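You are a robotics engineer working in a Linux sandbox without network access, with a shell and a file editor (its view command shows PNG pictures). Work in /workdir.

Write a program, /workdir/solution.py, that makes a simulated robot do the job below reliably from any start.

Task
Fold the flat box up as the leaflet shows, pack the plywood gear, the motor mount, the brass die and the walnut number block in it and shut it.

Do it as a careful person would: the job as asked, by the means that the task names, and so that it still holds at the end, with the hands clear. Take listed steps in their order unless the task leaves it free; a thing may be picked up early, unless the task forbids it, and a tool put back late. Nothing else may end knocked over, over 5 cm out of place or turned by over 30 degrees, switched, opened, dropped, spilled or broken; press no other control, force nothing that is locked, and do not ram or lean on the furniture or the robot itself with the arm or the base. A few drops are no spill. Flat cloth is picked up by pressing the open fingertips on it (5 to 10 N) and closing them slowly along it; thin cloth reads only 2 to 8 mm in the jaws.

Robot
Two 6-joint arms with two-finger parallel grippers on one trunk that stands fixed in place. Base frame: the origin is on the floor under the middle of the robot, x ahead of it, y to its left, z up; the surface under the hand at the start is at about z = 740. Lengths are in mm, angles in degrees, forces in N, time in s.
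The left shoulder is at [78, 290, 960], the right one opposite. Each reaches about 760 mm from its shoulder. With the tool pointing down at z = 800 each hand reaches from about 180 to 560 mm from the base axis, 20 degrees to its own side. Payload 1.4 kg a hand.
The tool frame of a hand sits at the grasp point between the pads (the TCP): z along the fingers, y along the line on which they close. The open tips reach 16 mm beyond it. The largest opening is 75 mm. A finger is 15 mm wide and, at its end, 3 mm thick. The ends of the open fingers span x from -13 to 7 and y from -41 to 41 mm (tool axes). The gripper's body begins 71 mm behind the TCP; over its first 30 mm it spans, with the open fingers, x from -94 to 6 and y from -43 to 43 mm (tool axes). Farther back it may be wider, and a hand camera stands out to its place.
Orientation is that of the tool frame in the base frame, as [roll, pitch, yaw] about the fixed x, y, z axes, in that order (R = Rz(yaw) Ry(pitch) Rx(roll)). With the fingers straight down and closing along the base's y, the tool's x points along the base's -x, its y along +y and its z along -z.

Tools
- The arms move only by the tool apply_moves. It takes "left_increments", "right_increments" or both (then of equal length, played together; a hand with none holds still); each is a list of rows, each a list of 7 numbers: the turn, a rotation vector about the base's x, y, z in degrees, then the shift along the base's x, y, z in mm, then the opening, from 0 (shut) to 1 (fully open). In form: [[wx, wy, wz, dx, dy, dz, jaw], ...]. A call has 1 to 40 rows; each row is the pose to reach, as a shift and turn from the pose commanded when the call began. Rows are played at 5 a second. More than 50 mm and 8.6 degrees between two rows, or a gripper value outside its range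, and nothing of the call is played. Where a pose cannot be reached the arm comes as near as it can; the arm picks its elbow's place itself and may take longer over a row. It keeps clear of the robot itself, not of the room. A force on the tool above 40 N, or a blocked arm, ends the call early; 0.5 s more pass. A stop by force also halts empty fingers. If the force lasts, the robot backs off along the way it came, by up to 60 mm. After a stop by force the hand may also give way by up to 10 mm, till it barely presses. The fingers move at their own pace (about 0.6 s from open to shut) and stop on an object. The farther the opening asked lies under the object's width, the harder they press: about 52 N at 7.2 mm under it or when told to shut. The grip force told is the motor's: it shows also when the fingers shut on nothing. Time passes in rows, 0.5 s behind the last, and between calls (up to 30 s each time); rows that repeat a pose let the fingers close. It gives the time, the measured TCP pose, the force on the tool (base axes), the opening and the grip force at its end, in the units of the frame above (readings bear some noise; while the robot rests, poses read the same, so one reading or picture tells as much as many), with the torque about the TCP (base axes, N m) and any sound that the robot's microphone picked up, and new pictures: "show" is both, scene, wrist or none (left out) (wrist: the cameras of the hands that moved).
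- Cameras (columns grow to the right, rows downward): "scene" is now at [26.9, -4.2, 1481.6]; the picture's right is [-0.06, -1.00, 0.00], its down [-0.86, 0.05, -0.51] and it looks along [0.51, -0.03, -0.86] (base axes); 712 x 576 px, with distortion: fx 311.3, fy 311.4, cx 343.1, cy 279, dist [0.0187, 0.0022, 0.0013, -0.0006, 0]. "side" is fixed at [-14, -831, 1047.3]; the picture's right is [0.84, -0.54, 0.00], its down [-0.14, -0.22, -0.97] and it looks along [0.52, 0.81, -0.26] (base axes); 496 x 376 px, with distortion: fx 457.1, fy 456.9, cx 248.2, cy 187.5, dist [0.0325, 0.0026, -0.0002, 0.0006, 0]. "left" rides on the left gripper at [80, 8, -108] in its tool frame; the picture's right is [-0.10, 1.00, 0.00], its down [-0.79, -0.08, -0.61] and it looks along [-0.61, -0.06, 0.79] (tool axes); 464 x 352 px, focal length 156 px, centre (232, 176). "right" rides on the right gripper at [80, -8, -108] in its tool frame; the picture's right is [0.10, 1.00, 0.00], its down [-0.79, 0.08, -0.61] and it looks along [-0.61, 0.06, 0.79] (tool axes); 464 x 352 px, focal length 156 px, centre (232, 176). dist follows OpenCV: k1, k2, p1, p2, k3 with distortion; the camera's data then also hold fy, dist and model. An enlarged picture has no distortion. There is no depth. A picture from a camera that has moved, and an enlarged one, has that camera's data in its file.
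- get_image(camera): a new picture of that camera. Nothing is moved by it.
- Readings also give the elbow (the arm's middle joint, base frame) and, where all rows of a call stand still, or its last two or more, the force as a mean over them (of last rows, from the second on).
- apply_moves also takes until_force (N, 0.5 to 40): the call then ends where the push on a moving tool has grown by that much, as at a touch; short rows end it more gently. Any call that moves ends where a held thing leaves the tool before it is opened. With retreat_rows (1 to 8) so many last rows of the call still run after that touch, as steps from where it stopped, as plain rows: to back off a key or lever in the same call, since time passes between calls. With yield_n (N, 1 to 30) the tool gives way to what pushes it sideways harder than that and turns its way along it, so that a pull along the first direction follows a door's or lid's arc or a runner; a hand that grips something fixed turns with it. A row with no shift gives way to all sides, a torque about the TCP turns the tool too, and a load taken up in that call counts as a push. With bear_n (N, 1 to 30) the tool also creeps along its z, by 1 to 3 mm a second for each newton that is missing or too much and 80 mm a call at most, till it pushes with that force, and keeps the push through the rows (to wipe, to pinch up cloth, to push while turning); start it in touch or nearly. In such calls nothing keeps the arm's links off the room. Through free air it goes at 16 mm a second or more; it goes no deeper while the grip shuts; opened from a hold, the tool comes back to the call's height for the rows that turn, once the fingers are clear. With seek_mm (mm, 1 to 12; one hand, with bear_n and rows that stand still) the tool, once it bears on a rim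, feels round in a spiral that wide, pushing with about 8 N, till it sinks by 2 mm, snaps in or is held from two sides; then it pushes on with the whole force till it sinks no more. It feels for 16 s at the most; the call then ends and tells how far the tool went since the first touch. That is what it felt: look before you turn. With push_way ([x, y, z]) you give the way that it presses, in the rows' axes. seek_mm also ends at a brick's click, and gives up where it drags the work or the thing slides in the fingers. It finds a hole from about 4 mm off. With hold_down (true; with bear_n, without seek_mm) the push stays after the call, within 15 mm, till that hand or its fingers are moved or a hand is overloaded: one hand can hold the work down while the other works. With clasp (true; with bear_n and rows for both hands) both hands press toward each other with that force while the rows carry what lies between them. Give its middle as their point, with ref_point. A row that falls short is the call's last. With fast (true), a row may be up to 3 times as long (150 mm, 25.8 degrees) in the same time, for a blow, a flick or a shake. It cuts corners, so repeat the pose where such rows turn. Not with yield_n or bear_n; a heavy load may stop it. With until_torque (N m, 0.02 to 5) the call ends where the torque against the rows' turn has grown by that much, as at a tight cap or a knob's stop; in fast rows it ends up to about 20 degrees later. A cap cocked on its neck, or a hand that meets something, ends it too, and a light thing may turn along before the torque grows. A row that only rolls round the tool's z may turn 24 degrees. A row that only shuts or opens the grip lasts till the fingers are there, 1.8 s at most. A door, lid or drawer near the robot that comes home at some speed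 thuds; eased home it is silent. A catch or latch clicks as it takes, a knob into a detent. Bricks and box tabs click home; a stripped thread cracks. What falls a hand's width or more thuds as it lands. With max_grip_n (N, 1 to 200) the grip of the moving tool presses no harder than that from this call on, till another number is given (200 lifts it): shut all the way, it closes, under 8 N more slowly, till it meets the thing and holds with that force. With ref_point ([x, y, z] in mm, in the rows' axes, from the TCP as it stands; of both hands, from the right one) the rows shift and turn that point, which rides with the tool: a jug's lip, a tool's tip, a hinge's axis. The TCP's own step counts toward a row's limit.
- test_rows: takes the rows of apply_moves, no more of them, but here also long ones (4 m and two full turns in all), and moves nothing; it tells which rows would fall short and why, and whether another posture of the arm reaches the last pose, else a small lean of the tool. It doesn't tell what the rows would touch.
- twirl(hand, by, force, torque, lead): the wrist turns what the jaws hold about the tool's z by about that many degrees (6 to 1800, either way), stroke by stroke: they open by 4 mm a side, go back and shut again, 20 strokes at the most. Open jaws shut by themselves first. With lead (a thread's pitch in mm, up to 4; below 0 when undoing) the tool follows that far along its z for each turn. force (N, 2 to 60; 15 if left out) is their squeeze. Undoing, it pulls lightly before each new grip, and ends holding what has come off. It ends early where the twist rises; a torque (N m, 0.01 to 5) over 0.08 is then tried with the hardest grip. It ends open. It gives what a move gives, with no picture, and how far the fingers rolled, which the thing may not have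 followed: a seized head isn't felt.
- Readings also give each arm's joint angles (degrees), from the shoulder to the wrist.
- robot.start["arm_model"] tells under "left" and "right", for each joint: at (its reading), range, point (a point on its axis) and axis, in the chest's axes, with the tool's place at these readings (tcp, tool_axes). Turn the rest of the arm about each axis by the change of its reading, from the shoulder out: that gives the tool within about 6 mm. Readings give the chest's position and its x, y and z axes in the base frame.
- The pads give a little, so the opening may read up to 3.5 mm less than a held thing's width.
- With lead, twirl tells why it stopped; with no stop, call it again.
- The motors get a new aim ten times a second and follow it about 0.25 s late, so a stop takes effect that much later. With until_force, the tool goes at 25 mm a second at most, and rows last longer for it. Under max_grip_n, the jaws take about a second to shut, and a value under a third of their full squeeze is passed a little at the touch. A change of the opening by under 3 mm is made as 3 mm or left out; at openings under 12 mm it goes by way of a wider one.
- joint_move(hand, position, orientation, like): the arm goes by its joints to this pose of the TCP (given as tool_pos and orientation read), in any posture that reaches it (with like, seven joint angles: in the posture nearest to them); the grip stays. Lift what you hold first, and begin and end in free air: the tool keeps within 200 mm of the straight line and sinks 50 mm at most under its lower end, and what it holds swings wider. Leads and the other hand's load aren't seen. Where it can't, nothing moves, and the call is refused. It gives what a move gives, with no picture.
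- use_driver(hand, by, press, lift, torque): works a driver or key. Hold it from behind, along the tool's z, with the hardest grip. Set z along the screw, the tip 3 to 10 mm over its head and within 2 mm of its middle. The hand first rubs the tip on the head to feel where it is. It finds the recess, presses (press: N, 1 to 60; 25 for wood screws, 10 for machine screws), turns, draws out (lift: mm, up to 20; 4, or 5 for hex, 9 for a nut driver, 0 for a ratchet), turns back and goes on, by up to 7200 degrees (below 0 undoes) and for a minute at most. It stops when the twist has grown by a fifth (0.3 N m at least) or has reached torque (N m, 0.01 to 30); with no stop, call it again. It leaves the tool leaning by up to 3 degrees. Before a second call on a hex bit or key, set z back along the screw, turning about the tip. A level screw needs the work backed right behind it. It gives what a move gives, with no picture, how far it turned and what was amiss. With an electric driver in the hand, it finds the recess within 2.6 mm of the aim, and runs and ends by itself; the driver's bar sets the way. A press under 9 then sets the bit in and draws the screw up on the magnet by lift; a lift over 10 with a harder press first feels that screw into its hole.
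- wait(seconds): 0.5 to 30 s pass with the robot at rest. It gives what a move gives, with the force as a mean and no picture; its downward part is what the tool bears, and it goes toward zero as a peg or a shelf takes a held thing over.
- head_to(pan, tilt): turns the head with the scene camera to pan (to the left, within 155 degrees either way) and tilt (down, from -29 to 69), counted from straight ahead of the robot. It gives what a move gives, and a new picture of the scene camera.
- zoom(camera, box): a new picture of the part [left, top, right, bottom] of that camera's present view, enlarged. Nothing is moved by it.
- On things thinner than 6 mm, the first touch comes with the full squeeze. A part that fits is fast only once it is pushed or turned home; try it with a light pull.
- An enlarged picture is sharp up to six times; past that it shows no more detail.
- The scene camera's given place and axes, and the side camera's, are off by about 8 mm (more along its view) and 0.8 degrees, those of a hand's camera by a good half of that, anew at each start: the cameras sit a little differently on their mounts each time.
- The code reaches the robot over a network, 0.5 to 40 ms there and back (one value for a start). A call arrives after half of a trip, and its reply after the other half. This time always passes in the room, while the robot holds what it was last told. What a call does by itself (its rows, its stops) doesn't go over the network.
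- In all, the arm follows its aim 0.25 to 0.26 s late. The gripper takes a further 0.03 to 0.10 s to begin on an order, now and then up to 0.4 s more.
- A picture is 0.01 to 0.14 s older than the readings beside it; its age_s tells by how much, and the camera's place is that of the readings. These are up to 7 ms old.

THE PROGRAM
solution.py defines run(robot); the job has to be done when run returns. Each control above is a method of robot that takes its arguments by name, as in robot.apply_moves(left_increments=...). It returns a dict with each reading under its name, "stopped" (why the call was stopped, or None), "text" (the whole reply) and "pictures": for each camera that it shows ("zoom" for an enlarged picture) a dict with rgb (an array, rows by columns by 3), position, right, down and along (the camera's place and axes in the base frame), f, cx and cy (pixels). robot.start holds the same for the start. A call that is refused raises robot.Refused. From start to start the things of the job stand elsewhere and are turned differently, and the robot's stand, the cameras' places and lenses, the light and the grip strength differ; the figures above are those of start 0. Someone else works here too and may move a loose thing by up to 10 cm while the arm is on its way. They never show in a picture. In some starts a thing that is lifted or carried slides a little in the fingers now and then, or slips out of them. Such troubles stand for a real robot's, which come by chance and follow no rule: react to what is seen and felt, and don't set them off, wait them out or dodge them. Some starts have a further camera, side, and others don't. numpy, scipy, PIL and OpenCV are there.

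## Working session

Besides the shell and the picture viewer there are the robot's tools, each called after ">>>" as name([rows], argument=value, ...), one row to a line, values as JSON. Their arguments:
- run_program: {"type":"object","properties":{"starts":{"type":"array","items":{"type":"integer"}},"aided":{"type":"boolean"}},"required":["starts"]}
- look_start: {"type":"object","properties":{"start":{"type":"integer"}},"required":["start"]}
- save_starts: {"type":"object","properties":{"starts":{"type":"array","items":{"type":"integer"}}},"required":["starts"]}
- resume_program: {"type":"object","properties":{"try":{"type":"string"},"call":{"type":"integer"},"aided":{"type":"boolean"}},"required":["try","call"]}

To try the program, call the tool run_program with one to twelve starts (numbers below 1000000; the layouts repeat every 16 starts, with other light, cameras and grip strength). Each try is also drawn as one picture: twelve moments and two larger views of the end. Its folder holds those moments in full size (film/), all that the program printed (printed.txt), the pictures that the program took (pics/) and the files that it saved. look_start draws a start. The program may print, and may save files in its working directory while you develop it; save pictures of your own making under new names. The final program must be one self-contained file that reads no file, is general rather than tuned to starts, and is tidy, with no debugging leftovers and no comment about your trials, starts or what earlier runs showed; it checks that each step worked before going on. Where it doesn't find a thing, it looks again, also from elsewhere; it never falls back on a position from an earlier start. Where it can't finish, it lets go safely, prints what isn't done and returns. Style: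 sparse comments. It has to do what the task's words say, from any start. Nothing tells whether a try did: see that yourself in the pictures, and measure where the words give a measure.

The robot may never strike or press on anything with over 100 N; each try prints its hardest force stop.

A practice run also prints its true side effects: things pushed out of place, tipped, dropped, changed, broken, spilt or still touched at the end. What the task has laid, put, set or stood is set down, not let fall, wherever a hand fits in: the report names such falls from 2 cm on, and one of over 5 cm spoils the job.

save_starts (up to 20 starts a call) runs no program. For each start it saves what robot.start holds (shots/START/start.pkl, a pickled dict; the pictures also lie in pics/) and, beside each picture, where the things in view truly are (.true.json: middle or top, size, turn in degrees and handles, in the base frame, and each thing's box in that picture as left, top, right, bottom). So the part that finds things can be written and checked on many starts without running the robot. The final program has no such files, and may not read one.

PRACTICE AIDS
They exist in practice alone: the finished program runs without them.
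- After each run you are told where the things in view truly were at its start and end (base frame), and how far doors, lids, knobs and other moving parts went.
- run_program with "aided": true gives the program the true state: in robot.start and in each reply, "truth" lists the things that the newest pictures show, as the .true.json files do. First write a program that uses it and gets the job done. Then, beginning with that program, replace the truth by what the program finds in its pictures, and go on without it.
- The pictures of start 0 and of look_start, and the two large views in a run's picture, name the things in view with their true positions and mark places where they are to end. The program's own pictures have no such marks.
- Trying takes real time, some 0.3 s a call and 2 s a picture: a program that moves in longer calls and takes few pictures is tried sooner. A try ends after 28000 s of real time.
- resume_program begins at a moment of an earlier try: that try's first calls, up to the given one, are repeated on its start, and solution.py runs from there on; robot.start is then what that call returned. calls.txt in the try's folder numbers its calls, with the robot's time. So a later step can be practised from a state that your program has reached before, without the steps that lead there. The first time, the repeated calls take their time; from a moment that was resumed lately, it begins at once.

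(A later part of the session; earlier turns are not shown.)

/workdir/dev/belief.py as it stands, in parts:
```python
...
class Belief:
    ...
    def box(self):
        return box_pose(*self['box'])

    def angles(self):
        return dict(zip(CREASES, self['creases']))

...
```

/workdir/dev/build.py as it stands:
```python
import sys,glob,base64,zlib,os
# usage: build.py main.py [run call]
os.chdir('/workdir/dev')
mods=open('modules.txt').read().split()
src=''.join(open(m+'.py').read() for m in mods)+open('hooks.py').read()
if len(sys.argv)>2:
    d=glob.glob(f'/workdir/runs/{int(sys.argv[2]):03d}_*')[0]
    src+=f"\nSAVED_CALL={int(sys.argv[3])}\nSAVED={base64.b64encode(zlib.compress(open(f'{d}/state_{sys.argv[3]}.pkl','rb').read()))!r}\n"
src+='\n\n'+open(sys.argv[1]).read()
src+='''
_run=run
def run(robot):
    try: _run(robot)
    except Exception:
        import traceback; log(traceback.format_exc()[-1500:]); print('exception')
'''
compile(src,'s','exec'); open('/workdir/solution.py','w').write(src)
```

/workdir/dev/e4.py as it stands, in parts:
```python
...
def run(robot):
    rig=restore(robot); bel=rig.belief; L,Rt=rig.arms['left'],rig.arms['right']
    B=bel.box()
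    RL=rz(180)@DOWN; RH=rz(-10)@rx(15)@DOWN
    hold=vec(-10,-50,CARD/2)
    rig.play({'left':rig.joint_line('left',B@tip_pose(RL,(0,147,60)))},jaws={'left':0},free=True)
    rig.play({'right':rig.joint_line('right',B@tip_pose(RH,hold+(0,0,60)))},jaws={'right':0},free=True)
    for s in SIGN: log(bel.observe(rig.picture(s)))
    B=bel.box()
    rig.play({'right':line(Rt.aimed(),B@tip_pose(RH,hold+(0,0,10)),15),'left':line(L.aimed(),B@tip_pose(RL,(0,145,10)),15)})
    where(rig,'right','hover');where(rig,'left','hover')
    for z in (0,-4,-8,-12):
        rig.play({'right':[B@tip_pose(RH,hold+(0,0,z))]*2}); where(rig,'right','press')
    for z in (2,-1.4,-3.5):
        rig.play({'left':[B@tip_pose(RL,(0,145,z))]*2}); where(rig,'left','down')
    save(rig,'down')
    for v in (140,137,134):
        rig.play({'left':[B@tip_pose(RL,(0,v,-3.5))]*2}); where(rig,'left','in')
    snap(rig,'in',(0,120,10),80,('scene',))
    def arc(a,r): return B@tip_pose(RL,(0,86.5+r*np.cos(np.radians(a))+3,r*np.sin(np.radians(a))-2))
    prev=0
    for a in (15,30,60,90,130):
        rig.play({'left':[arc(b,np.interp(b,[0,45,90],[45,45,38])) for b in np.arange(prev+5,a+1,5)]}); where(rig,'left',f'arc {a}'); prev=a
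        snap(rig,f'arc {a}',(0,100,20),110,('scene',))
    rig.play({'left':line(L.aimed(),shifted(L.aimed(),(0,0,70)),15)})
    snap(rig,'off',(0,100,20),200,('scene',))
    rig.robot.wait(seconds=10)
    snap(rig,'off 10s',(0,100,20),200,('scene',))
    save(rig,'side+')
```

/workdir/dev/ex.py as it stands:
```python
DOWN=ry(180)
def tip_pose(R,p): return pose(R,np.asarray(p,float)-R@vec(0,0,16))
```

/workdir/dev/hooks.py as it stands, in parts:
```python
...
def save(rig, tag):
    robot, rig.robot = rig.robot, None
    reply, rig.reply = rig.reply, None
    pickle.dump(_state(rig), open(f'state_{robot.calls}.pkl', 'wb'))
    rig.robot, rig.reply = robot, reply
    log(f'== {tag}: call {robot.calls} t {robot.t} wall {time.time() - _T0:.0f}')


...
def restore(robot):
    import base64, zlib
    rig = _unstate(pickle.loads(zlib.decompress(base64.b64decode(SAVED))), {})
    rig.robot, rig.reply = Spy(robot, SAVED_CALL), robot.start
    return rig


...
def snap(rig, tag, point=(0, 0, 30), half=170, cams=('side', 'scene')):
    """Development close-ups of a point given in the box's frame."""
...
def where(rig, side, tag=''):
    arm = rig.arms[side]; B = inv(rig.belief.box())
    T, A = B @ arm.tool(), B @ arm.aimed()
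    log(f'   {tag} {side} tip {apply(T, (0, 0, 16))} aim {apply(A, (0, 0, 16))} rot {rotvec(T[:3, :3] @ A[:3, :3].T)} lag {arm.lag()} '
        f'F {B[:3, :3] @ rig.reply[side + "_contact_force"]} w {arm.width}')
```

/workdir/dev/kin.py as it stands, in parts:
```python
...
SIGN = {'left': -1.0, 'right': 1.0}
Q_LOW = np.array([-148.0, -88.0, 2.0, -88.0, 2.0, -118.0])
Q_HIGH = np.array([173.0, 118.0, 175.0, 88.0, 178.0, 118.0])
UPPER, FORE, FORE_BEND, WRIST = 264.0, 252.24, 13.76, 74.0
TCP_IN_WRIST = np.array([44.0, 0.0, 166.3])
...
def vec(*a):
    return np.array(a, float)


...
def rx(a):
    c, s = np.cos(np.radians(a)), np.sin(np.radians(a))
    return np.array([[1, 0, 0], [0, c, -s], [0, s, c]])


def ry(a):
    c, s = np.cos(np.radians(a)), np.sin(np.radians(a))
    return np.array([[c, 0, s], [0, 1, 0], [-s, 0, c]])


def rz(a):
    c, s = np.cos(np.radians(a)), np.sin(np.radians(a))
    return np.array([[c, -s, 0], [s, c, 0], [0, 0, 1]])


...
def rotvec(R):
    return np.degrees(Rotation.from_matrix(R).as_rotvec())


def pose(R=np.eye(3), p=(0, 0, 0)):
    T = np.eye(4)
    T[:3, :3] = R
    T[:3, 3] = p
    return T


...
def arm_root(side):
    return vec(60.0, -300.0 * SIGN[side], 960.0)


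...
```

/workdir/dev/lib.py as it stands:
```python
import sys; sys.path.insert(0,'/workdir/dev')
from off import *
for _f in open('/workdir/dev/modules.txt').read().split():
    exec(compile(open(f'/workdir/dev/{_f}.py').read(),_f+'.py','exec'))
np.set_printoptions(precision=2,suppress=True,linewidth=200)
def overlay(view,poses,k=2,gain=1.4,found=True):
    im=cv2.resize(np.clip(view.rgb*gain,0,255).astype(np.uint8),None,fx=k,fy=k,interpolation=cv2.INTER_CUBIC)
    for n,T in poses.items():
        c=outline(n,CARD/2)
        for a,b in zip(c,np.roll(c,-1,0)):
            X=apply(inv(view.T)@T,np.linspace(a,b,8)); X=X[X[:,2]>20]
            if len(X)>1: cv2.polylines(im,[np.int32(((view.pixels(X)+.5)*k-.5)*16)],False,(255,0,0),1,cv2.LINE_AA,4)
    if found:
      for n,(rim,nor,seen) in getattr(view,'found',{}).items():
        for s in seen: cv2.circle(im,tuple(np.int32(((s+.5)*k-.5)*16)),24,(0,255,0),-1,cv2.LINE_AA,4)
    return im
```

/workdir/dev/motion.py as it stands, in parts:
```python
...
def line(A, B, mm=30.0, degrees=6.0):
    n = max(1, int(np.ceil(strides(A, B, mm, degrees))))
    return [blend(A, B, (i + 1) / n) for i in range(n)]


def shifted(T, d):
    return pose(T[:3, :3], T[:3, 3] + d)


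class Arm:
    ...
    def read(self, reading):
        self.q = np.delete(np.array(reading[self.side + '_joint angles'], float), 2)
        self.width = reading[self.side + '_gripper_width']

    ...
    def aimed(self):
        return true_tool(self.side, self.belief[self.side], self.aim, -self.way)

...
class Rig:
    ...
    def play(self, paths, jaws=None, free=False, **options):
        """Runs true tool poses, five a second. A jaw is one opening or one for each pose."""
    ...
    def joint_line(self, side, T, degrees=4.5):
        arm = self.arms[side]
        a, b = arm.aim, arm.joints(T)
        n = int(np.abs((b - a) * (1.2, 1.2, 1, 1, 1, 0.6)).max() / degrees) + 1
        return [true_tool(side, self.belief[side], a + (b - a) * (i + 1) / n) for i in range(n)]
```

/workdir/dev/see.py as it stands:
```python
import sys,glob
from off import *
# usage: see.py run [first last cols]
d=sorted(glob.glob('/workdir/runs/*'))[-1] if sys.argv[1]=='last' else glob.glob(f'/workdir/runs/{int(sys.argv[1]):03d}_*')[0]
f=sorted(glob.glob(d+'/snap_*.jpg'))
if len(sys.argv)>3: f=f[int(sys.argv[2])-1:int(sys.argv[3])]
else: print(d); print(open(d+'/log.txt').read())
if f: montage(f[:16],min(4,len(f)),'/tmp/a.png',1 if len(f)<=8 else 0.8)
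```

View /tmp/a.png

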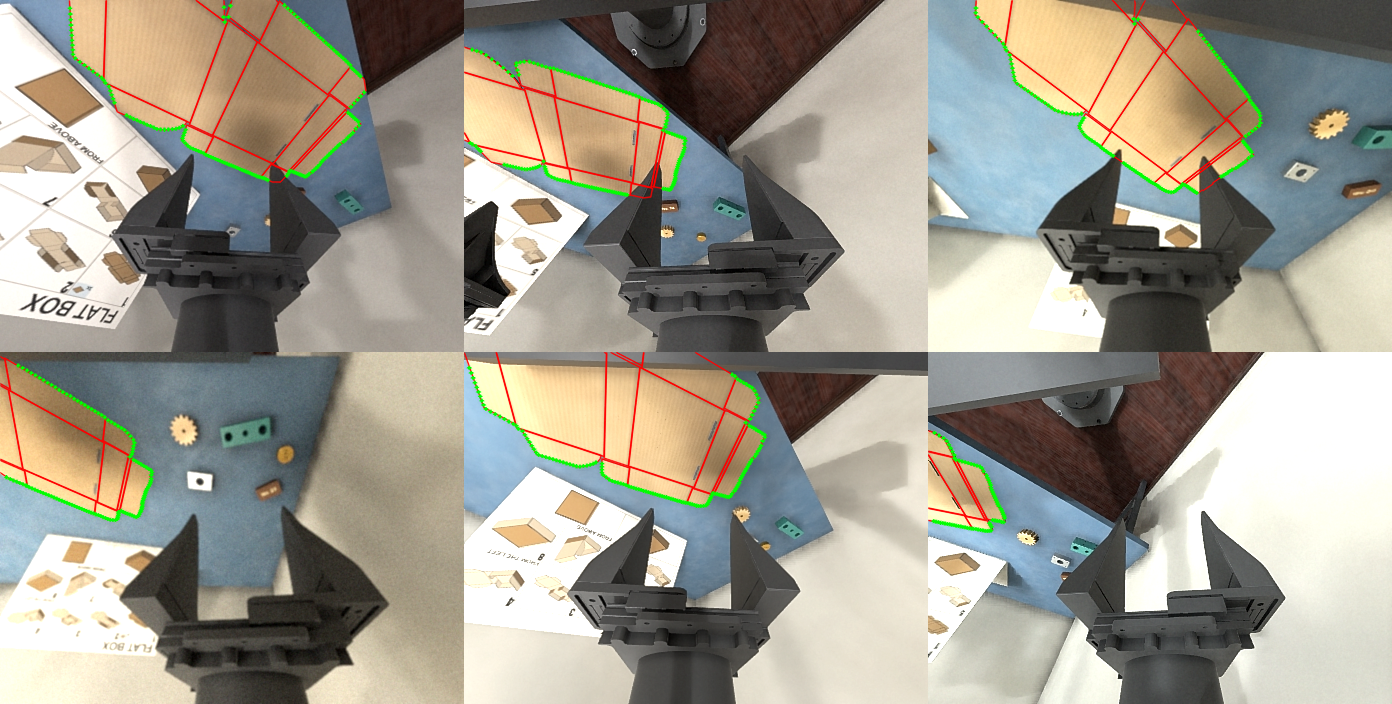

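```bash
cd /workdir/dev; cat > shape.py <<'EOF'


TRUNK = vec(-80, -430, 790), vec(160, 430, 850)
TIP = vec(0, 0, 16)
# Balls (x, y, z, radius) in the tool's frame; a finger's y counts from its pad.
FINGER_BALLS = np.array([
    (3.5, 1, 13.5, 2.5), (-3, 1, 13.5, 2.5), (2, 2, 3, 4), (-13, 2, 1, 4), (1, 3, -12, 5), (-14, 3, -12, 5),
    (-28, 3, -13, 5), (-1, 6, -28, 8), (-22, 6, -28, 8), (-44, 5, -28, 7), (-3, 12, -49, 12), (-28, 12, -49, 12),
    (-52, 10, -47, 11), (-72, 8, -47, 9), (-90, 8, -51, 8)], float)
BODY_BALLS = np.array([(x, y, -76, 16) for x in (-6, -44, -82) for y in (-32, 0, 32)]
                      + [(-44, 0, z, 33) for z in (-105, -135, -165)]
                      + [(x, 0, -121, 10) for x in (5, 25, 45, 65)] + [(88, 0, -118, 23)], float)
HAND_BALLS = 2 * len(FINGER_BALLS) + len(BODY_BALLS)
RADII = np.r_[FINGER_BALLS[:, 3], FINGER_BALLS[:, 3], BODY_BALLS[:, 3], 35, 35, 40, 45, 40, 38, 38, 38, 52, 40, 40]


def turns(axis, degrees):
    a = np.radians(np.asarray(degrees, float))
    R = np.zeros(a.shape + (3, 3))
    i, j = (axis + 1) % 3, (axis + 2) % 3
    R[..., axis, axis], R[..., i, i], R[..., j, j], R[..., j, i], R[..., i, j] = 1, np.cos(a), np.cos(a), np.sin(a), -np.sin(a)
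    return R


def many_ik(side, T):
    """Like ik, for an array of poses."""
    s, R = SIGN[side], T[..., :3, :3]
    w = T[..., :3, 3] - R @ TCP_IN_WRIST - arm_root(side)
    phi = np.degrees(np.arctan2(w[..., 1], w[..., 0]))
    M = turns(2, -phi) @ R
    a = np.arctan2(M[..., 0, 2], M[..., 2, 2]) % (2 * np.pi)
    c = -np.degrees(np.arcsin(np.clip(M[..., 1, 2], -1, 1)))
    d = np.degrees(np.arctan2(M[..., 1, 0], M[..., 1, 1]))
    r, h = np.hypot(w[..., 0], w[..., 1]) - 20 - WRIST * np.sin(a), w[..., 2] - WRIST * np.cos(a)
    span = np.hypot(r, h)
    bend = np.arccos(np.clip((span ** 2 - UPPER ** 2 - FORE ** 2) / (2 * UPPER * FORE), -1, 1))
    q2 = np.degrees(np.arctan2(r, h) - np.arctan2(FORE * np.sin(bend), UPPER + FORE * np.cos(bend)))
    q3 = np.degrees(bend) + FORE_BEND
    q = np.stack([s * phi, q2, q3, np.degrees(a) - q2 - q3, 90 + s * c, s * d], -1)
    return q, np.minimum(np.minimum(q - Q_LOW, Q_HIGH - q).min(-1), UPPER + FORE - span)


def arm_balls(side, q, opening):
    """Centres of the balls that stand for an arm, for an array of joint angles."""
    s = SIGN[side]
    Z = turns(2, s * q[..., 0])
    shoulder = arm_root(side) + 20 * Z[..., 0]
    elbow = shoulder + UPPER * (Z @ turns(1, q[..., 1]))[..., 2]
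    F = Z @ turns(1, q[..., 1] + q[..., 2])
    pitch = elbow + 245 * F[..., 2] - 60 * F[..., 0]
    A = Z @ turns(1, q[..., 1] + q[..., 2] + q[..., 3])
    wrist = pitch + WRIST * A[..., 2]
    R = A @ turns(0, s * (q[..., 4] - 90)) @ turns(2, s * q[..., 5])
    finger = FINGER_BALLS[:, :3] + (0, opening / 2, 0)
    local = np.r_[finger, finger * (1, -1, 1), BODY_BALLS[:, :3]] + TCP_IN_WRIST
    local[-1, 1] = -8 * s
    hand = wrist[..., None, :] + local @ np.swapaxes(R, -1, -2)
    links = [wrist - 48 * A[..., 0], wrist - 70 * A[..., 0], (wrist + pitch) / 2 - 30 * A[..., 0]]
    links += [pitch - k * F[..., 2] for k in (0, 45, 90, 135, 180)]
    links += [elbow - 25 * F[..., 0], 0.7 * elbow + 0.3 * shoulder, 0.4 * elbow + 0.6 * shoulder]
    return np.concatenate([hand, np.stack(links, -2)], -2)


def block_gap(points, low, high):
    d = np.maximum(low - points, points - high)
    return np.linalg.norm(np.maximum(d, 0), axis=-1) + np.minimum(d.max(-1), 0)


def trunk_gap(balls):
    return (block_gap(balls, *TRUNK) - RADII).min(-1)


def arms_gap(a, b):
    square = (a * a).sum(-1)[..., :, None] + (b * b).sum(-1)[..., None, :] - 2 * a @ np.swapaxes(b, -1, -2)
    return (np.sqrt(np.maximum(square, 0)) - RADII - RADII[:, None]).min((-1, -2))
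EOF
echo "kin model vision belief motion shape" > modules.txt
cat ex.py - > e5.py <<'EOF'
import re
def run(robot):
    rig=restore(robot); rng=np.random.default_rng(0); out=[]
    def row(side,T,jaw):
        C=rig.arms[side].command
        return np.r_[rotvec(T[:3,:3]@C[:3,:3].T),T[:3,3]-C[:3,3],jaw].tolist()
    def rand(side,p):
        az=np.degrees(np.arctan2(*(p-arm_root(side))[1::-1]))
        return pose(rz(az)@ry(rng.uniform(-35,25))@rx(rng.uniform(-30,30))@rz(rng.uniform(-100,100))@DOWN,p)
    rig.play({'left':rig.joint_line('left',pose(DOWN,[380,200,900])),'right':rig.joint_line('right',pose(DOWN,[380,-250,900]))},jaws={'left':0,'right':0})
    n=0
    while n<120:
        if n<50:
            side=rng.choice(list(SIGN)); T=rand(side,vec(340,-SIGN[side]*rng.uniform(30,200),rng.uniform(755,800)))
            paths={side:np.array([shifted(T,(-5*i,0,0)) for i in range(36)])}
            q,m=many_ik(side,paths[side]); gap=trunk_gap(arm_balls(side,q,0))
        else:
            c=vec(rng.uniform(330,430),rng.uniform(-150,50),rng.uniform(760,800))
            A=rand('left',c+(rng.uniform(-80,80),140,0)); Bq=rand('right',c+(0,-100,0))
            paths={'left':np.array([shifted(A,(0,-6*i,0)) for i in range(36)]),'right':np.array([Bq]*36)}
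            q,m=many_ik('left',paths['left']); q2,m2=many_ik('right',paths['right']); m=np.minimum(m,m2)
            b1,b2=arm_balls('left',q,0),arm_balls('right',q2,0); gap=arms_gap(b1,b2)
            if min(trunk_gap(b1).min(),trunk_gap(b2).min())<35: continue
        if gap[0]<45 or gap.min()>-5 or m[:np.argmax(gap<-5)+1].min()<4: continue
        r=robot.test_rows(**{s+'_increments':[row(s,T,0) for T in P] for s,P in paths.items()})
        n+=1; out.append((paths,r['text'],gap))
    pickle.dump(out,open('tests.pkl','wb'))
EOF
python3 build.py e5.py 6 43
```

```text
(no output)
```

>>> resume_program(try="006_start14", call=43)

```text
start 14: the program ran to its end; ended at 82 s after 121 calls; force stops 0; side effects: none; picture: runs/008_start14/film.png
truly, at the start (base frame, mm): flat box middle [325.0, -154.0, 741.0], turned 123.0 degrees; plywood gear middle [702.0, 155.0, 749.0], turned 101.0 degrees; flat box inside top [324.0, -155.0, 743.0], turned 123.0 degrees; motor mount middle [558.0, -33.0, 748.0], turned 109.0 degrees; brass die middle [504.0, 60.0, 748.0], turned 18.0 degrees; walnut number block middle [713.0, -9.0, 749.0], turned 27.0 degrees; flat box right side middle [264.0, -60.0, 741.0], turned to -0.0 degrees (shut 90.0, open 0.0); flat box back wall middle [236.0, -213.0, 741.0], turned to -0.0 degrees (shut 90.0, open 0.0); flat box front wall middle [415.0, -96.0, 741.0], turned to -0.0 degrees (shut 90.0, open 0.0); flat box right back ear middle [175.0, -119.0, 741.0], turned to 0.0 degrees (shut 90.0, open 0.0); flat box right front ear middle [354.0, -2.0, 741.0], turned to -0.0 degrees (shut 90.0, open 0.0); flat box left side middle [387.0, -248.0, 741.0], turned to 0.0 degrees (shut 90.0, open 0.0); flat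 box wall top middle [439.0, -80.0, 741.0], turned to -0.0 degrees (shut 90.0, open 0.0); flat box inner wall middle [463.0, -64.0, 741.0], turned to -0.0 degrees (shut 90.0, open 0.0); flat box left back ear middle [297.0, -306.0, 741.0], turned to 0.0 degrees (shut 90.0, open 0.0); flat box left front ear middle [477.0, -189.0, 741.0], turned to -0.0 degrees (shut 90.0, open 0.0)
truly, at the end (base frame, mm): flat box middle [325.0, -154.0, 741.0], turned 123.0 degrees; plywood gear middle [702.0, 155.0, 749.0], turned 101.0 degrees; flat box inside top [324.0, -155.0, 743.0], turned 123.0 degrees; motor mount middle [558.0, -33.0, 748.0], turned 109.0 degrees; brass die middle [504.0, 60.0, 748.0], turned 18.0 degrees; walnut number block middle [713.0, -9.0, 749.0], turned 27.0 degrees; flat box left side middle [387.0, -248.0, 741.0], turned to 0.0 degrees (shut 90.0, open 0.0); flat box left back ear middle [297.0, -306.0, 741.0], turned to 0.0 degrees (shut 90.0, open 0.0); flat box left front ear middle [477.0, -189.0, 741.0], turned to -0.0 degrees (shut 90.0, open 0.0); flat box back wall middle [236.0, -213.0, 741.0], turned to -0.0 degrees (shut 90.0, open 0.0); flat box front wall middle [415.0, -96.0, 741.0], turned to -0.0 degrees (shut 90.0, open 0.0); flat box wall top middle [439.0, -80.0, 741.0], turned to -0.0 degrees (shut 90.0, open 0.0); flat box inner wall middle [463.0, -64.0, 741.0], turned to -0.0 degrees (shut 90.0, open 0.0); flat box right front ear middle [354.0, -2.0, 741.0], turned to -0.0 degrees (shut 90.0, open 0.0); flat box left lid wing middle [203.0, -356.0, 741.0], turned to 0.0 degrees (shut 90.0, open 0.0); carriage middle [594.0, 163.0, 754.0], turned -124.0 degrees
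truly, parts that move: flat box right side turns from 90 (shut) to 0 (open) degrees: -0 at the start, -0 to -0 on the way, -0 at the end; flat box back wall turns from 90 (shut) to 0 (open) degrees: -0 at the start, -0 to -0 on the way, -0 at the end; flat box front wall turns from 90 (shut) to 0 (open) degrees: -0 at the start, -0 to -0 on the way, -0 at the end; flat box right back ear turns from 90 (shut) to 0 (open) degrees: 0 at the start, 0 to 0 on the way, 0 at the end; flat box right front ear turns from 90 (shut) to 0 (open) degrees: -0 at the start, -0 to -0 on the way, -0 at the end; flat box left side turns from 90 (shut) to 0 (open) degrees: 0 at the start, 0 to 0 on the way, 0 at the end; flat box wall top turns from 90 (shut) to 0 (open) degrees: -0 at the start, -0 to -0 on the way, -0 at the end; flat box inner wall turns from 90 (shut) to 0 (open) degrees: -0 at the start, -0 to -0 on the way, -0 at the end
```

```bash
cd /workdir/dev; python3 see.py last; cat > /tmp/t.py <<'EOF'
exec(open('/workdir/dev/lib.py').read())
import re
out=pickle.load(open(sorted(glob.glob('/workdir/runs/*/tests.pkl'))[-1],'rb'))
print(out[0][1][-300:]); print(out[60][1][-400:])
res=[[],[]]
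for paths,text,gap in out:
    m=re.findall(r'fall short: row (\d+)',text)
    if not m: res[len(paths)-1].append(('none',round(gap.min()))); continue
    k=min(int(a) for a in m)-1
    if len(paths)==1:
        s=list(paths)[0]; b=arm_balls(s,many_ik(s,paths[s][k])[0],0); who=int(np.argmin(block_gap(b,*TRUNK)-RADII))
    else:
        a,b=[arm_balls(s,many_ik(s,paths[s][k])[0],0) for s in paths]; D=np.linalg.norm(a[:,None]-b,axis=-1)-RADII-RADII[:,None]; who=tuple(int(i) for i in np.unravel_index(D.argmin(),D.shape))
    res[len(paths)-1].append((who,round(gap[k])) if k else ('first',round(gap[0])))
for r in res: print(sorted(r,key=lambda a:a[1]))
EOF
python3 /tmp/t.py
```

```text
/workdir/runs/008_start14

right hand would fall short: row 16, 17, 18, 19, 20, 21, 22, 23, 24, 25, 26, 27, 28, 29, 30, 31, 32, 33, 34, 35, 36 (row 16: the arm would meet the robot's body; short by 4.0 mm and 0.0 degrees; no clear posture reaches the last pose from here)
left hand would fall short: row 33, 34, 35, 36 (row 33: the arm is stretched; short by 7.0 mm and 0.0 degrees; no clear posture reaches the last pose from here; it does with the tool turned by [-5.0, -28.0, 10.0] degrees about the base axes)
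[(32, -14), (32, -13), (30, -12), (32, -11), (46, -10), (46, -10), (46, -9), (33, -8), (46, -8), (35, -8), (46, -8), (46, -8), (32, -8), (46, -8), (32, -7), (46, -7), (46, -7), (38, -7), (30, -7), (46, -6), (32, -6), (38, -6), (32, -6), (30, -6), (36, -6), (46, -5), (46, -5), (36, -5), (46, -5), (38, -5), (38, -4), (36, -4), (38, -3), (25, -3), (32, -3), (30, -3), (30, -3), (32, -3), (32, -2), (30, -1), (31, -1), (40, -1), (30, 0), (35, 1), (35, 2), (10, 2), (10, 2), (33, 3), (36, 3), (32, 5)]
[((40, 46), -26), ('none', -25), ('none', -25), ((42, 46), -24), ('none', -23), ((46, 38), -23), ((29, 39), -22), ('none', -22), ('none', -21), ((12, 38), -21), ((36, 32), -20), ((31, 38), -19), ((37, 29), -18), ((36, 24), -18), ((39, 46), -17), ((30, 14), -17), ((38, 35), -15), ((44, 46), -15), ((13, 32), -14), ((48, 48), -14), ('none', -13), ((29, 38), -13), ((46, 48), -13), ((30, 38), -12), ((36, 32), -12), ((43, 45), -12), ((48, 48), -11), ((49, 48), -11), ((40, 46), -11), ((47, 46), -11), ((48, 46), -11), ((36, 29), -10), ((49, 48), -10), ('none', -10), ((48, 45), -10), ((42, 38), -10), ((48, 48), -9), ((48, 48), -9), ((48, 41), -9), ((48, 49), -9), ((48, 48), -8), ((38, 32), -8), ((48, 48), -8), ((30, 48), -8), ((36, 10), -8), ('none', -7), ('none', -7), ('none', -7), ((46, 40), -6), ('none', -6), ((48, 48), -6), ((36, 32), -6), ((48, 41), -5), ((48, 48), -5), ((49, 48), -5), ((48, 48), -3), ((48, 48), -3), ((48, 35), -3), ((48, 46), -3), ((48, 41), -2), ((48, 49), -1), ((48, 49), -1), ((48, 41), 0), ((48, 41), 1), ((48, 49), 1), ((41, 48), 1), ((36, 48), 2), ((48, 50), 5), ((48, 48), 5), ((48, 48), 5)]
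```

```bash
cd /workdir/dev; sed -i 's/(0,147,60)/(45,147,60)/; s/(0,145,/(45,145,/g; s/(0,v,-3.5)/(45,v,-3.5)/; s/tip_pose(RL,(0,86.5/tip_pose(RL,(45,86.5/; s/(0,120,10),80/(45,120,10),80/' e4.py; python3 build.py e4.py 6 43
```

```text
(no output)
```

>>> resume_program(try="006_start14", call=43, aided=true)

```text
start 14: the program ran to its end; ended at 110 s after 31 calls; force stops 0; side effects: parts box is still touched; picture: runs/009_start14/film.png
truly, at the start (base frame, mm): flat box middle [325.0, -154.0, 741.0], turned 123.0 degrees; plywood gear middle [702.0, 155.0, 749.0], turned 101.0 degrees; flat box inside top [324.0, -155.0, 743.0], turned 123.0 degrees; motor mount middle [558.0, -33.0, 748.0], turned 109.0 degrees; brass die middle [504.0, 60.0, 748.0], turned 18.0 degrees; walnut number block middle [713.0, -9.0, 749.0], turned 27.0 degrees; flat box right side middle [264.0, -60.0, 741.0], turned to -0.0 degrees (shut 90.0, open 0.0); flat box back wall middle [236.0, -213.0, 741.0], turned to -0.0 degrees (shut 90.0, open 0.0); flat box front wall middle [415.0, -96.0, 741.0], turned to -0.0 degrees (shut 90.0, open 0.0); flat box right back ear middle [175.0, -119.0, 741.0], turned to 0.0 degrees (shut 90.0, open 0.0); flat box right front ear middle [354.0, -2.0, 741.0], turned to -0.0 degrees (shut 90.0, open 0.0); flat box left side middle [387.0, -248.0, 741.0], turned to 0.0 degrees (shut 90.0, open 0.0); flat box wall top middle [439.0, -80.0, 741.0], turned to -0.0 degrees (shut 90.0, open 0.0); flat box inner wall middle [463.0, -64.0, 741.0], turned to -0.0 degrees (shut 90.0, open 0.0); flat box left back ear middle [297.0, -306.0, 741.0], turned to 0.0 degrees (shut 90.0, open 0.0); flat box left front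 ear middle [477.0, -189.0, 741.0], turned to -0.0 degrees (shut 90.0, open 0.0)
truly, at the end (base frame, mm): flat box middle [325.0, -154.0, 741.0], turned 123.0 degrees; plywood gear middle [702.0, 155.0, 749.0], turned 101.0 degrees; flat box inside top [324.0, -155.0, 743.0], turned 123.0 degrees; motor mount middle [558.0, -33.0, 748.0], turned 109.0 degrees; brass die middle [504.0, 60.0, 748.0], turned 18.0 degrees; walnut number block middle [713.0, -9.0, 749.0], turned 27.0 degrees; flat box left side middle [387.0, -248.0, 741.0], turned to 0.0 degrees (shut 90.0, open 0.0); flat box back wall middle [236.0, -213.0, 741.0], turned to 0.0 degrees (shut 90.0, open 0.0); flat box left back ear middle [297.0, -306.0, 741.0], turned to 0.0 degrees (shut 90.0, open 0.0); flat box front wall middle [415.0, -95.0, 742.0], turned to 0.0 degrees (shut 90.0, open 0.0); flat box left front ear middle [477.0, -189.0, 742.0], turned to 0.0 degrees (shut 90.0, open 0.0); flat box right side middle [264.0, -60.0, 742.0], turned to 0.0 degrees (shut 90.0, open 0.0); flat box right front ear middle [354.0, -2.0, 742.0], turned to -0.0 degrees (shut 90.0, open 0.0); flat box wall top middle [439.0, -80.0, 742.0], turned to -0.0 degrees (shut 90.0, open 0.0); flat box inner wall middle [463.0, -64.0, 742.0], turned to -0.0 degrees (shut 90.0, open 0.0); flat box right back ear middle [175.0, -119.0, 741.0], turned to 0.0 degrees (shut 90.0, open 0.0)
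truly, parts that move: flat box right side turns from 90 (shut) to 0 (open) degrees: -0 at the start, -0 to -0 on the way, 0 at the end; flat box back wall turns from 90 (shut) to 0 (open) degrees: -0 at the start, -0 to -0 on the way, 0 at the end; flat box front wall turns from 90 (shut) to 0 (open) degrees: -0 at the start, -0 to -0 on the way, 0 at the end; flat box right back ear turns from 90 (shut) to 0 (open) degrees: 0 at the start, 0 to 0 on the way, 0 at the end; flat box right front ear turns from 90 (shut) to 0 (open) degrees: -0 at the start, -0 to -0 on the way, -0 at the end; flat box left side turns from 90 (shut) to 0 (open) degrees: 0 at the start, 0 to 0 on the way, 0 at the end; flat box wall top turns from 90 (shut) to 0 (open) degrees: -0 at the start, -0 to -0 on the way, -0 at the end; flat box inner wall turns from 90 (shut) to 0 (open) degrees: -0 at the start, -0 to -0 on the way, -0 at the end
```

```bash
cd /workdir/dev; python3 see.py last
```

```text
/workdir/runs/009_start14
90
80
   hover right tip [ -9.4 -49.7  12.3] aim [-10.  -50.   11.4] rot [0.2 0.1 0.4] lag [-0.4 -0.9 -0.9  1.5  1.   0.8] F [ 0.5 -0.1  1.5] w 0.0
   hover left tip [ 43.9 147.5   7.8] aim [ 45. 145.  10.] rot [ 0.4  0.5 -0.2] lag [ 0.3 -1.2 -0.4  0.8  0.6  0.7] F [ 0.1 -0.6  0.8] w 0.0
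   press right tip [ -7.1 -49.9   2.3] aim [-10.  -50.    1.4] rot [-0.1 -0.5  0.5] lag [-0.3 -1.1 -0.8  1.   1.   0.8] F [-0.2 -0.3  1.8] w 0.0
   press right tip [ -6.6 -50.1   1.6] aim [-10.  -50.   -2.6] rot [-0.1 -0.6  0.5] lag [-0.3 -1.6 -0.9  1.6  1.   0.8] F [-1.3 -0.8  4.8] w 0.0
   press right tip [ -6.2 -50.3   1.5] aim [-10.  -50.   -6.6] rot [-0.1 -0.7  0.5] lag [-0.3 -2.2 -1.   2.2  1.   0.8] F [-0.8 -0.9  6.7] w 0.0
   press right tip [ -6.5 -50.2   1. ] aim [-10.  -50.  -10.6] rot [-0.1 -0.6  0.5] lag [-0.3 -2.8 -1.1  2.9  1.   0.8] F [-1.  -1.5  9.1] w 0.0
   down left tip [ 44.  145.5   0.1] aim [ 45. 145.   2.] rot [ 0.1  0.5 -0.2] lag [ 0.3 -1.2 -0.5  0.5  0.6  0.7] F [-1.3 -0.1  1.5] w 0.0
   down left tip [ 44.  144.8  -1.8] aim [ 45.  145.   -1.4] rot [-0.   0.5 -0.2] lag [ 0.3 -1.4 -0.6  0.7  0.6  0.6] F [-0.7 -0.9  5.8] w 0.0
   down left tip [ 44.  144.8  -1.8] aim [ 45.  145.   -3.5] rot [-0.   0.5 -0.2] lag [ 0.3 -1.7 -0.6  1.1  0.6  0.6] F [-0.7  1.1  7.4] w 0.0
== down: call 55 t 85.3 wall 22
   in left tip [ 43.6 144.9  -2. ] aim [ 45.  140.   -3.5] rot [ 1.   0.6 -0.1] lag [ 0.3 -1.7  1.4  0.1  0.5  0.7] F [-1.9  4.6  3.7] w 0.0
   in left tip [ 43.6 144.5  -1.5] aim [ 45.  137.   -3.5] rot [ 1.6  0.5 -0.1] lag [ 0.3 -1.9  1.5  0.6  0.5  0.7] F [-0.7  4.2  2.6] w 0.0
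   in left tip [ 43.5 144.   -1.5] aim [ 45.  134.   -3.5] rot [ 2.4  0.5 -0.1] lag [ 0.3 -1.7  1.1  1.6  0.5  0.7] F [-1.3  4.7  3.3] w 0.0
   [1] in scene: box [325.0, -154.0, 741.0] 33.0 tilt 0 
   arc 15 left tip [ 42.9 133.6   9.3] aim [ 45.  133.    9.6] rot [ 0.4  0.6 -0.3] lag [ 0.3  1.8  1.1 -0.6  0.5  0.6] F [-0.5  0.9 -2.4] w 0.0
   [2] arc 15 scene: box [325.0, -154.0, 741.0] 33.0 tilt 0 
   arc 30 left tip [ 43.3 127.8  19.4] aim [ 45.  128.5  20.5] rot [ 0.2  0.6 -0.2] lag [ 0.3  2.   1.  -0.9  0.5  0.7] F [-0.9 -0.4 -1.9] w 0.0
   [3] arc 30 scene: box [325.0, -154.0, 741.0] 33.0 tilt 0 
   arc 60 left tip [ 42.7 110.3  35.1] aim [ 45.  110.8  35. ] rot [ 0.   0.5 -0.4] lag [ 0.4 -1.5  1.2 -0.9  0.6  0.6] F [-0.6  3.6  1. ] w 0.0
   [4] arc 60 scene: box [325.0, -154.0, 741.0] 33.0 tilt 0 
   arc 90 left tip [42.8 89.7 35.8] aim [45.  89.5 36. ] rot [ 0.2  0.5 -0.2] lag [ 0.4 -1.5  1.3 -0.8  0.6  0.8] F [-0.6  5.   1. ] w 0.0
   [5] arc 90 scene: box [325.0, -154.0, 741.0] 33.0 tilt 0 
   arc 130 left tip [41.7 64.8 26.6] aim [45.  65.1 27.1] rot [ 0.3  0.6 -0.2] lag [ 0.5 -1.3  0.9 -0.6  0.5  0.8] F [-0.6  5.5  0.3] w 0.0
   [6] arc 130 scene: box [325.0, -154.0, 741.0] 33.0 tilt 0 
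   [7] off scene: box [325.0, -154.0, 741.0] 33.0 tilt 0 
   [8] off 10s scene: box [325.0, -154.0, 741.0] 33.0 tilt 0 
== side+: call 74 t 109.6 wall 74
```

View /tmp/a.png

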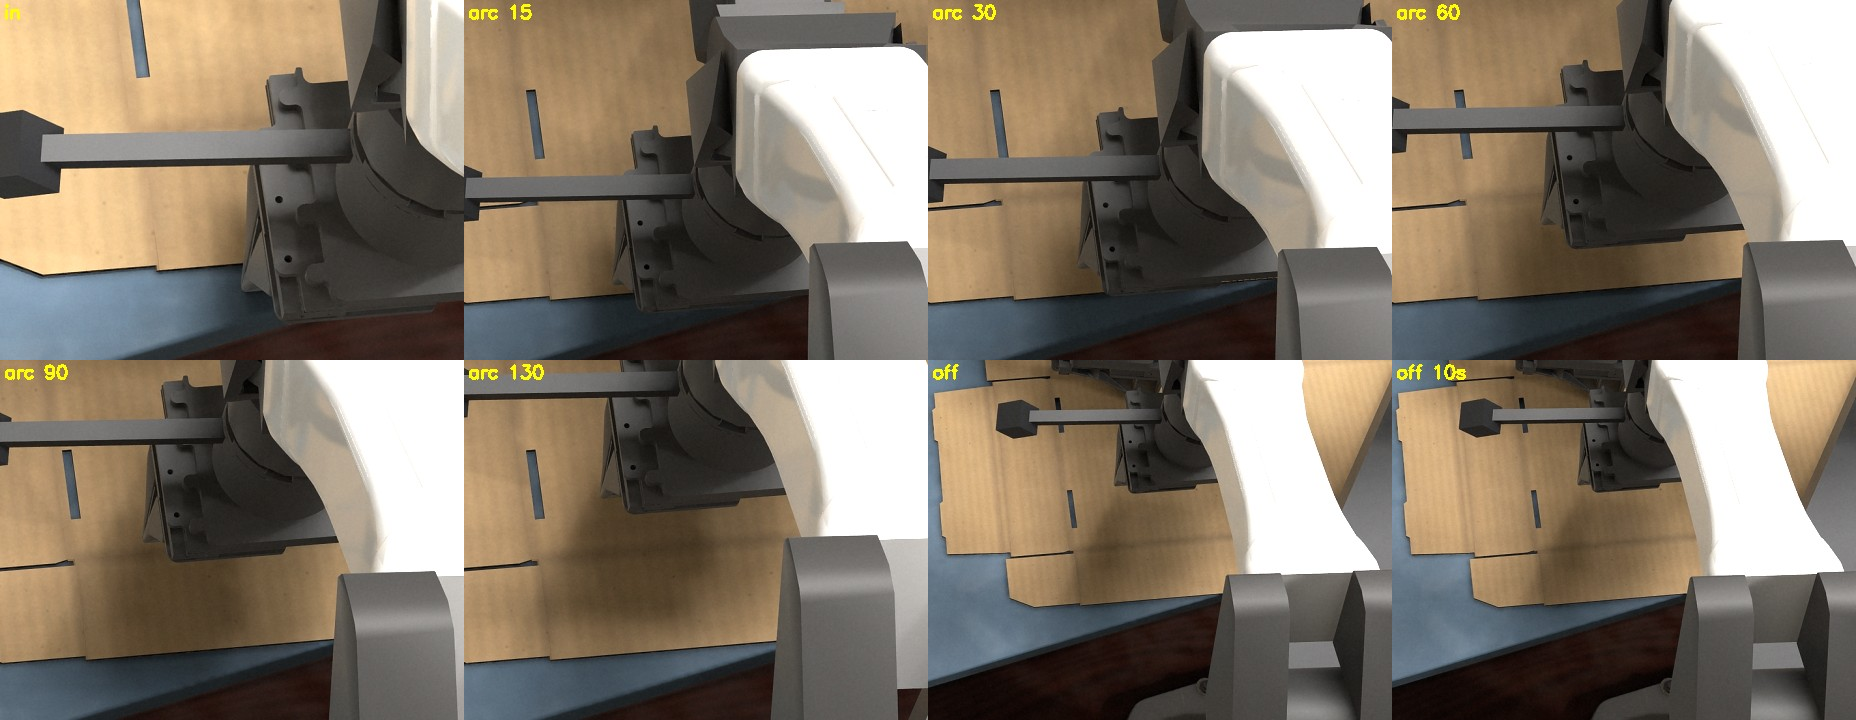

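```bash
cd /workdir/dev; cat ex.py - > e4.py <<'EOF'
def run(robot):
    rig=restore(robot); bel=rig.belief; L,Rt=rig.arms['left'],rig.arms['right']
    B=bel.box()
    RL=rz(180)@DOWN
    for v,z in ((138,-2),(132,-2),(128,-1.5),(128,-.5),(128,.5),(128,1.5),(128,3),(128,5),(128,8)):
        rig.play({'left':[B@tip_pose(RL,(45,v,z))]*2}); where(rig,'left','in')
        if z in (-.5,3,8): snap(rig,f'in {z}',cams=('left',))
    def arc(a,r): return B@tip_pose(RL,(45,86.5+r*np.cos(np.radians(a))+3,r*np.sin(np.radians(a))))
    prev=10
    for a in (30,60,90,130):
        rig.play({'left':[arc(b,np.interp(b,[0,45,90],[40,40,38])) for b in np.arange(prev+5,a+1,5)]}); where(rig,'left',f'arc {a}'); prev=a
        snap(rig,f'arc {a}',(0,100,20),110,('scene',))
    rig.play({'left':line(L.aimed(),shifted(L.aimed(),(0,0,70)),15)})
    snap(rig,'off',(0,100,20),200,('scene',))
    rig.robot.wait(seconds=10)
    snap(rig,'off 10s',(0,100,20),200,('scene',))
    save(rig,'side+')
EOF
python3 build.py e4.py 9 55
```

```text
(no output)
```

>>> resume_program(try="009_start14", call=55, aided=true)

```text
start 14: the program ran to its end; ended at 114 s after 25 calls; force stops 0; side effects: parts box is still touched; picture: runs/010_start14/film.png
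truly, at the start (base frame, mm): flat box middle [325.0, -154.0, 741.0], turned 123.0 degrees; plywood gear middle [702.0, 155.0, 749.0], turned 101.0 degrees; flat box inside top [324.0, -155.0, 743.0], turned 123.0 degrees; motor mount middle [558.0, -33.0, 748.0], turned 109.0 degrees; brass die middle [504.0, 60.0, 748.0], turned 18.0 degrees; walnut number block middle [713.0, -9.0, 749.0], turned 27.0 degrees; flat box right side middle [264.0, -60.0, 741.0], turned to -0.0 degrees (shut 90.0, open 0.0); flat box back wall middle [236.0, -213.0, 741.0], turned to -0.0 degrees (shut 90.0, open 0.0); flat box front wall middle [415.0, -96.0, 741.0], turned to -0.0 degrees (shut 90.0, open 0.0); flat box right back ear middle [175.0, -119.0, 741.0], turned to 0.0 degrees (shut 90.0, open 0.0); flat box right front ear middle [354.0, -2.0, 741.0], turned to -0.0 degrees (shut 90.0, open 0.0); flat box left side middle [387.0, -248.0, 741.0], turned to 0.0 degrees (shut 90.0, open 0.0); flat box wall top middle [439.0, -80.0, 741.0], turned to -0.0 degrees (shut 90.0, open 0.0); flat box inner wall middle [463.0, -64.0, 741.0], turned to -0.0 degrees (shut 90.0, open 0.0); flat box left back ear middle [297.0, -306.0, 741.0], turned to 0.0 degrees (shut 90.0, open 0.0); flat box left front ear middle [477.0, -189.0, 741.0], turned to -0.0 degrees (shut 90.0, open 0.0)
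truly, at the end (base frame, mm): flat box middle [325.0, -154.0, 741.0], turned 123.0 degrees; plywood gear middle [702.0, 155.0, 749.0], turned 101.0 degrees; flat box inside top [324.0, -155.0, 743.0], turned 123.0 degrees; motor mount middle [558.0, -33.0, 748.0], turned 109.0 degrees; brass die middle [504.0, 60.0, 748.0], turned 18.0 degrees; walnut number block middle [713.0, -9.0, 749.0], turned 27.0 degrees; flat box left side middle [387.0, -248.0, 741.0], turned to 0.0 degrees (shut 90.0, open 0.0); flat box back wall middle [236.0, -213.0, 741.0], turned to 0.0 degrees (shut 90.0, open 0.0); flat box left back ear middle [297.0, -306.0, 742.0], turned to 0.0 degrees (shut 90.0, open 0.0); flat box front wall middle [415.0, -95.0, 742.0], turned to 0.0 degrees (shut 90.0, open 0.0); flat box left front ear middle [477.0, -189.0, 742.0], turned to 0.0 degrees (shut 90.0, open 0.0); flat box right side middle [264.0, -60.0, 742.0], turned to 1.3 degrees (shut 90.0, open 0.0); flat box right front ear middle [354.0, -2.0, 742.0], turned to -0.0 degrees (shut 90.0, open 0.0); flat box wall top middle [439.0, -80.0, 742.0], turned to -0.0 degrees (shut 90.0, open 0.0); flat box inner wall middle [463.0, -64.0, 742.0], turned to -0.0 degrees (shut 90.0, open 0.0); flat box right back ear middle [175.0, -119.0, 742.0], turned to 0.0 degrees (shut 90.0, open 0.0)
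truly, parts that move: flat box right side turns from 90 (shut) to 0 (open) degrees: -0 at the start, -0 to 1.3 on the way, 1.3 at the end; flat box back wall turns from 90 (shut) to 0 (open) degrees: -0 at the start, -0 to -0 on the way, 0 at the end; flat box front wall turns from 90 (shut) to 0 (open) degrees: -0 at the start, -0 to -0 on the way, 0 at the end; flat box right back ear turns from 90 (shut) to 0 (open) degrees: 0 at the start, 0 to 0 on the way, 0 at the end; flat box right front ear turns from 90 (shut) to 0 (open) degrees: -0 at the start, -0 to -0 on the way, -0 at the end; flat box left side turns from 90 (shut) to 0 (open) degrees: 0 at the start, 0 to 0 on the way, 0 at the end; flat box wall top turns from 90 (shut) to 0 (open) degrees: -0 at the start, -0 to -0 on the way, -0 at the end; flat box inner wall turns from 90 (shut) to 0 (open) degrees: -0 at the start, -0 to -0 on the way, -0 at the end
```

```bash
cd /workdir/dev; python3 see.py last
```

```text
/workdir/runs/010_start14
   in left tip [ 43.6 144.9  -1.9] aim [ 45. 138.  -2.] rot [ 1.4  0.5 -0.1] lag [ 0.3 -1.6  1.5  0.2  0.5  0.7] F [0.3 4.3 2.5] w 0.0
   in left tip [ 43.5 143.5  -1.8] aim [ 45. 132.  -2.] rot [ 2.5  0.5 -0.1] lag [ 0.3 -1.6  1.5  1.2  0.5  0.7] F [0.1 4.3 1.8] w 0.0
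   in left tip [ 43.3 140.3  -1.8] aim [ 45.  128.   -1.5] rot [ 2.8  0.5 -0.1] lag [ 0.3 -1.4  1.4  1.5  0.5  0.7] F [-0.5  4.9  2.7] w 0.0
   in left tip [ 43.3 139.   -2.1] aim [ 45.  128.   -0.5] rot [ 2.6  0.5 -0.1] lag [0.3 2.  1.3 1.2 0.5 0.7] F [-0.4  2.6 -1.9] w 0.0
   [1] in -0.5 left: box [325.0, -154.0, 741.0] 33.0 tilt 0 side+=0
   in left tip [ 43.3 139.1  -1.5] aim [ 45.  128.    0.5] rot [ 2.6  0.5 -0.1] lag [0.3 2.  1.3 1.1 0.5 0.7] F [-1.   2.2 -1.5] w 0.0
   in left tip [ 43.3 139.1  -1.5] aim [ 45.  128.    1.5] rot [ 2.6  0.5 -0.1] lag [0.3 2.1 1.4 0.9 0.5 0.7] F [-0.5  1.5 -1.9] w 0.0
   in left tip [ 43.3 138.8  -1.1] aim [ 45. 128.   3.] rot [ 2.6  0.5 -0.1] lag [0.4 2.3 1.3 0.8 0.5 0.7] F [ 0.6  1.4 -2. ] w 0.0
   [2] in 3 left: box [325.0, -154.0, 741.0] 33.0 tilt 0 side+=1
   in left tip [ 43.2 138.5  -0.1] aim [ 45. 128.   5.] rot [ 2.6  0.5 -0.2] lag [0.4 2.5 1.3 0.6 0.5 0.6] F [ 1.3  1.7 -2.7] w 0.0
   in left tip [ 43.7 132.5   8.2] aim [ 45. 128.   8.] rot [ 1.5  0.5 -0.2] lag [0.3 2.  0.7 0.6 0.5 0.6] F [ 1.2  0.4 -1.5] w 0.0
   [3] in 8 left: box [325.0, -154.0, 741.0] 33.0 tilt 0 side+=1
   arc 30 left tip [ 43.2 124.3  18.5] aim [ 45.  124.1  20. ] rot [ 0.4  0.6 -0.3] lag [ 0.3  2.1  1.  -0.7  0.5  0.6] F [-0.8  0.1 -1.3] w 0.0
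   [4] arc 30 scene: box [325.0, -154.0, 741.0] 33.0 tilt 0 side+=1
   arc 60 left tip [ 42.7 109.3  33.1] aim [ 45.  109.2  34.1] rot [ 0.   0.5 -0.4] lag [ 0.4 -1.5  1.6 -1.2  0.6  0.6] F [0.3 4.1 0.2] w 0.0
   [5] arc 60 scene: box [325.0, -154.0, 741.0] 33.0 tilt 0 side+=1
   arc 90 left tip [41.6 90.  36.1] aim [45.  89.5 38. ] rot [ 0.2  0.6 -0.3] lag [ 0.5 -1.4  1.5 -1.2  0.5  0.8] F [0.8 4.2 1. ] w 0.0
   [6] arc 90 scene: box [325.0, -154.0, 741.0] 33.0 tilt 0 side+=1
   arc 130 left tip [42.6 64.8 28.6] aim [45.  65.1 29.1] rot [ 0.1  0.6 -0.2] lag [ 0.4 -1.4  1.2 -0.8  0.5  0.8] F [-0.7  4.7 -0.6] w 0.0
   [7] arc 130 scene: box [325.0, -154.0, 741.0] 33.0 tilt 0 side+=1
   [8] off scene: box [325.0, -154.0, 741.0] 33.0 tilt 0 side+=1
   [9] off 10s scene: box [325.0, -154.0, 741.0] 33.0 tilt 0 side+=1
== side+: call 80 t 114.1 wall 81
```

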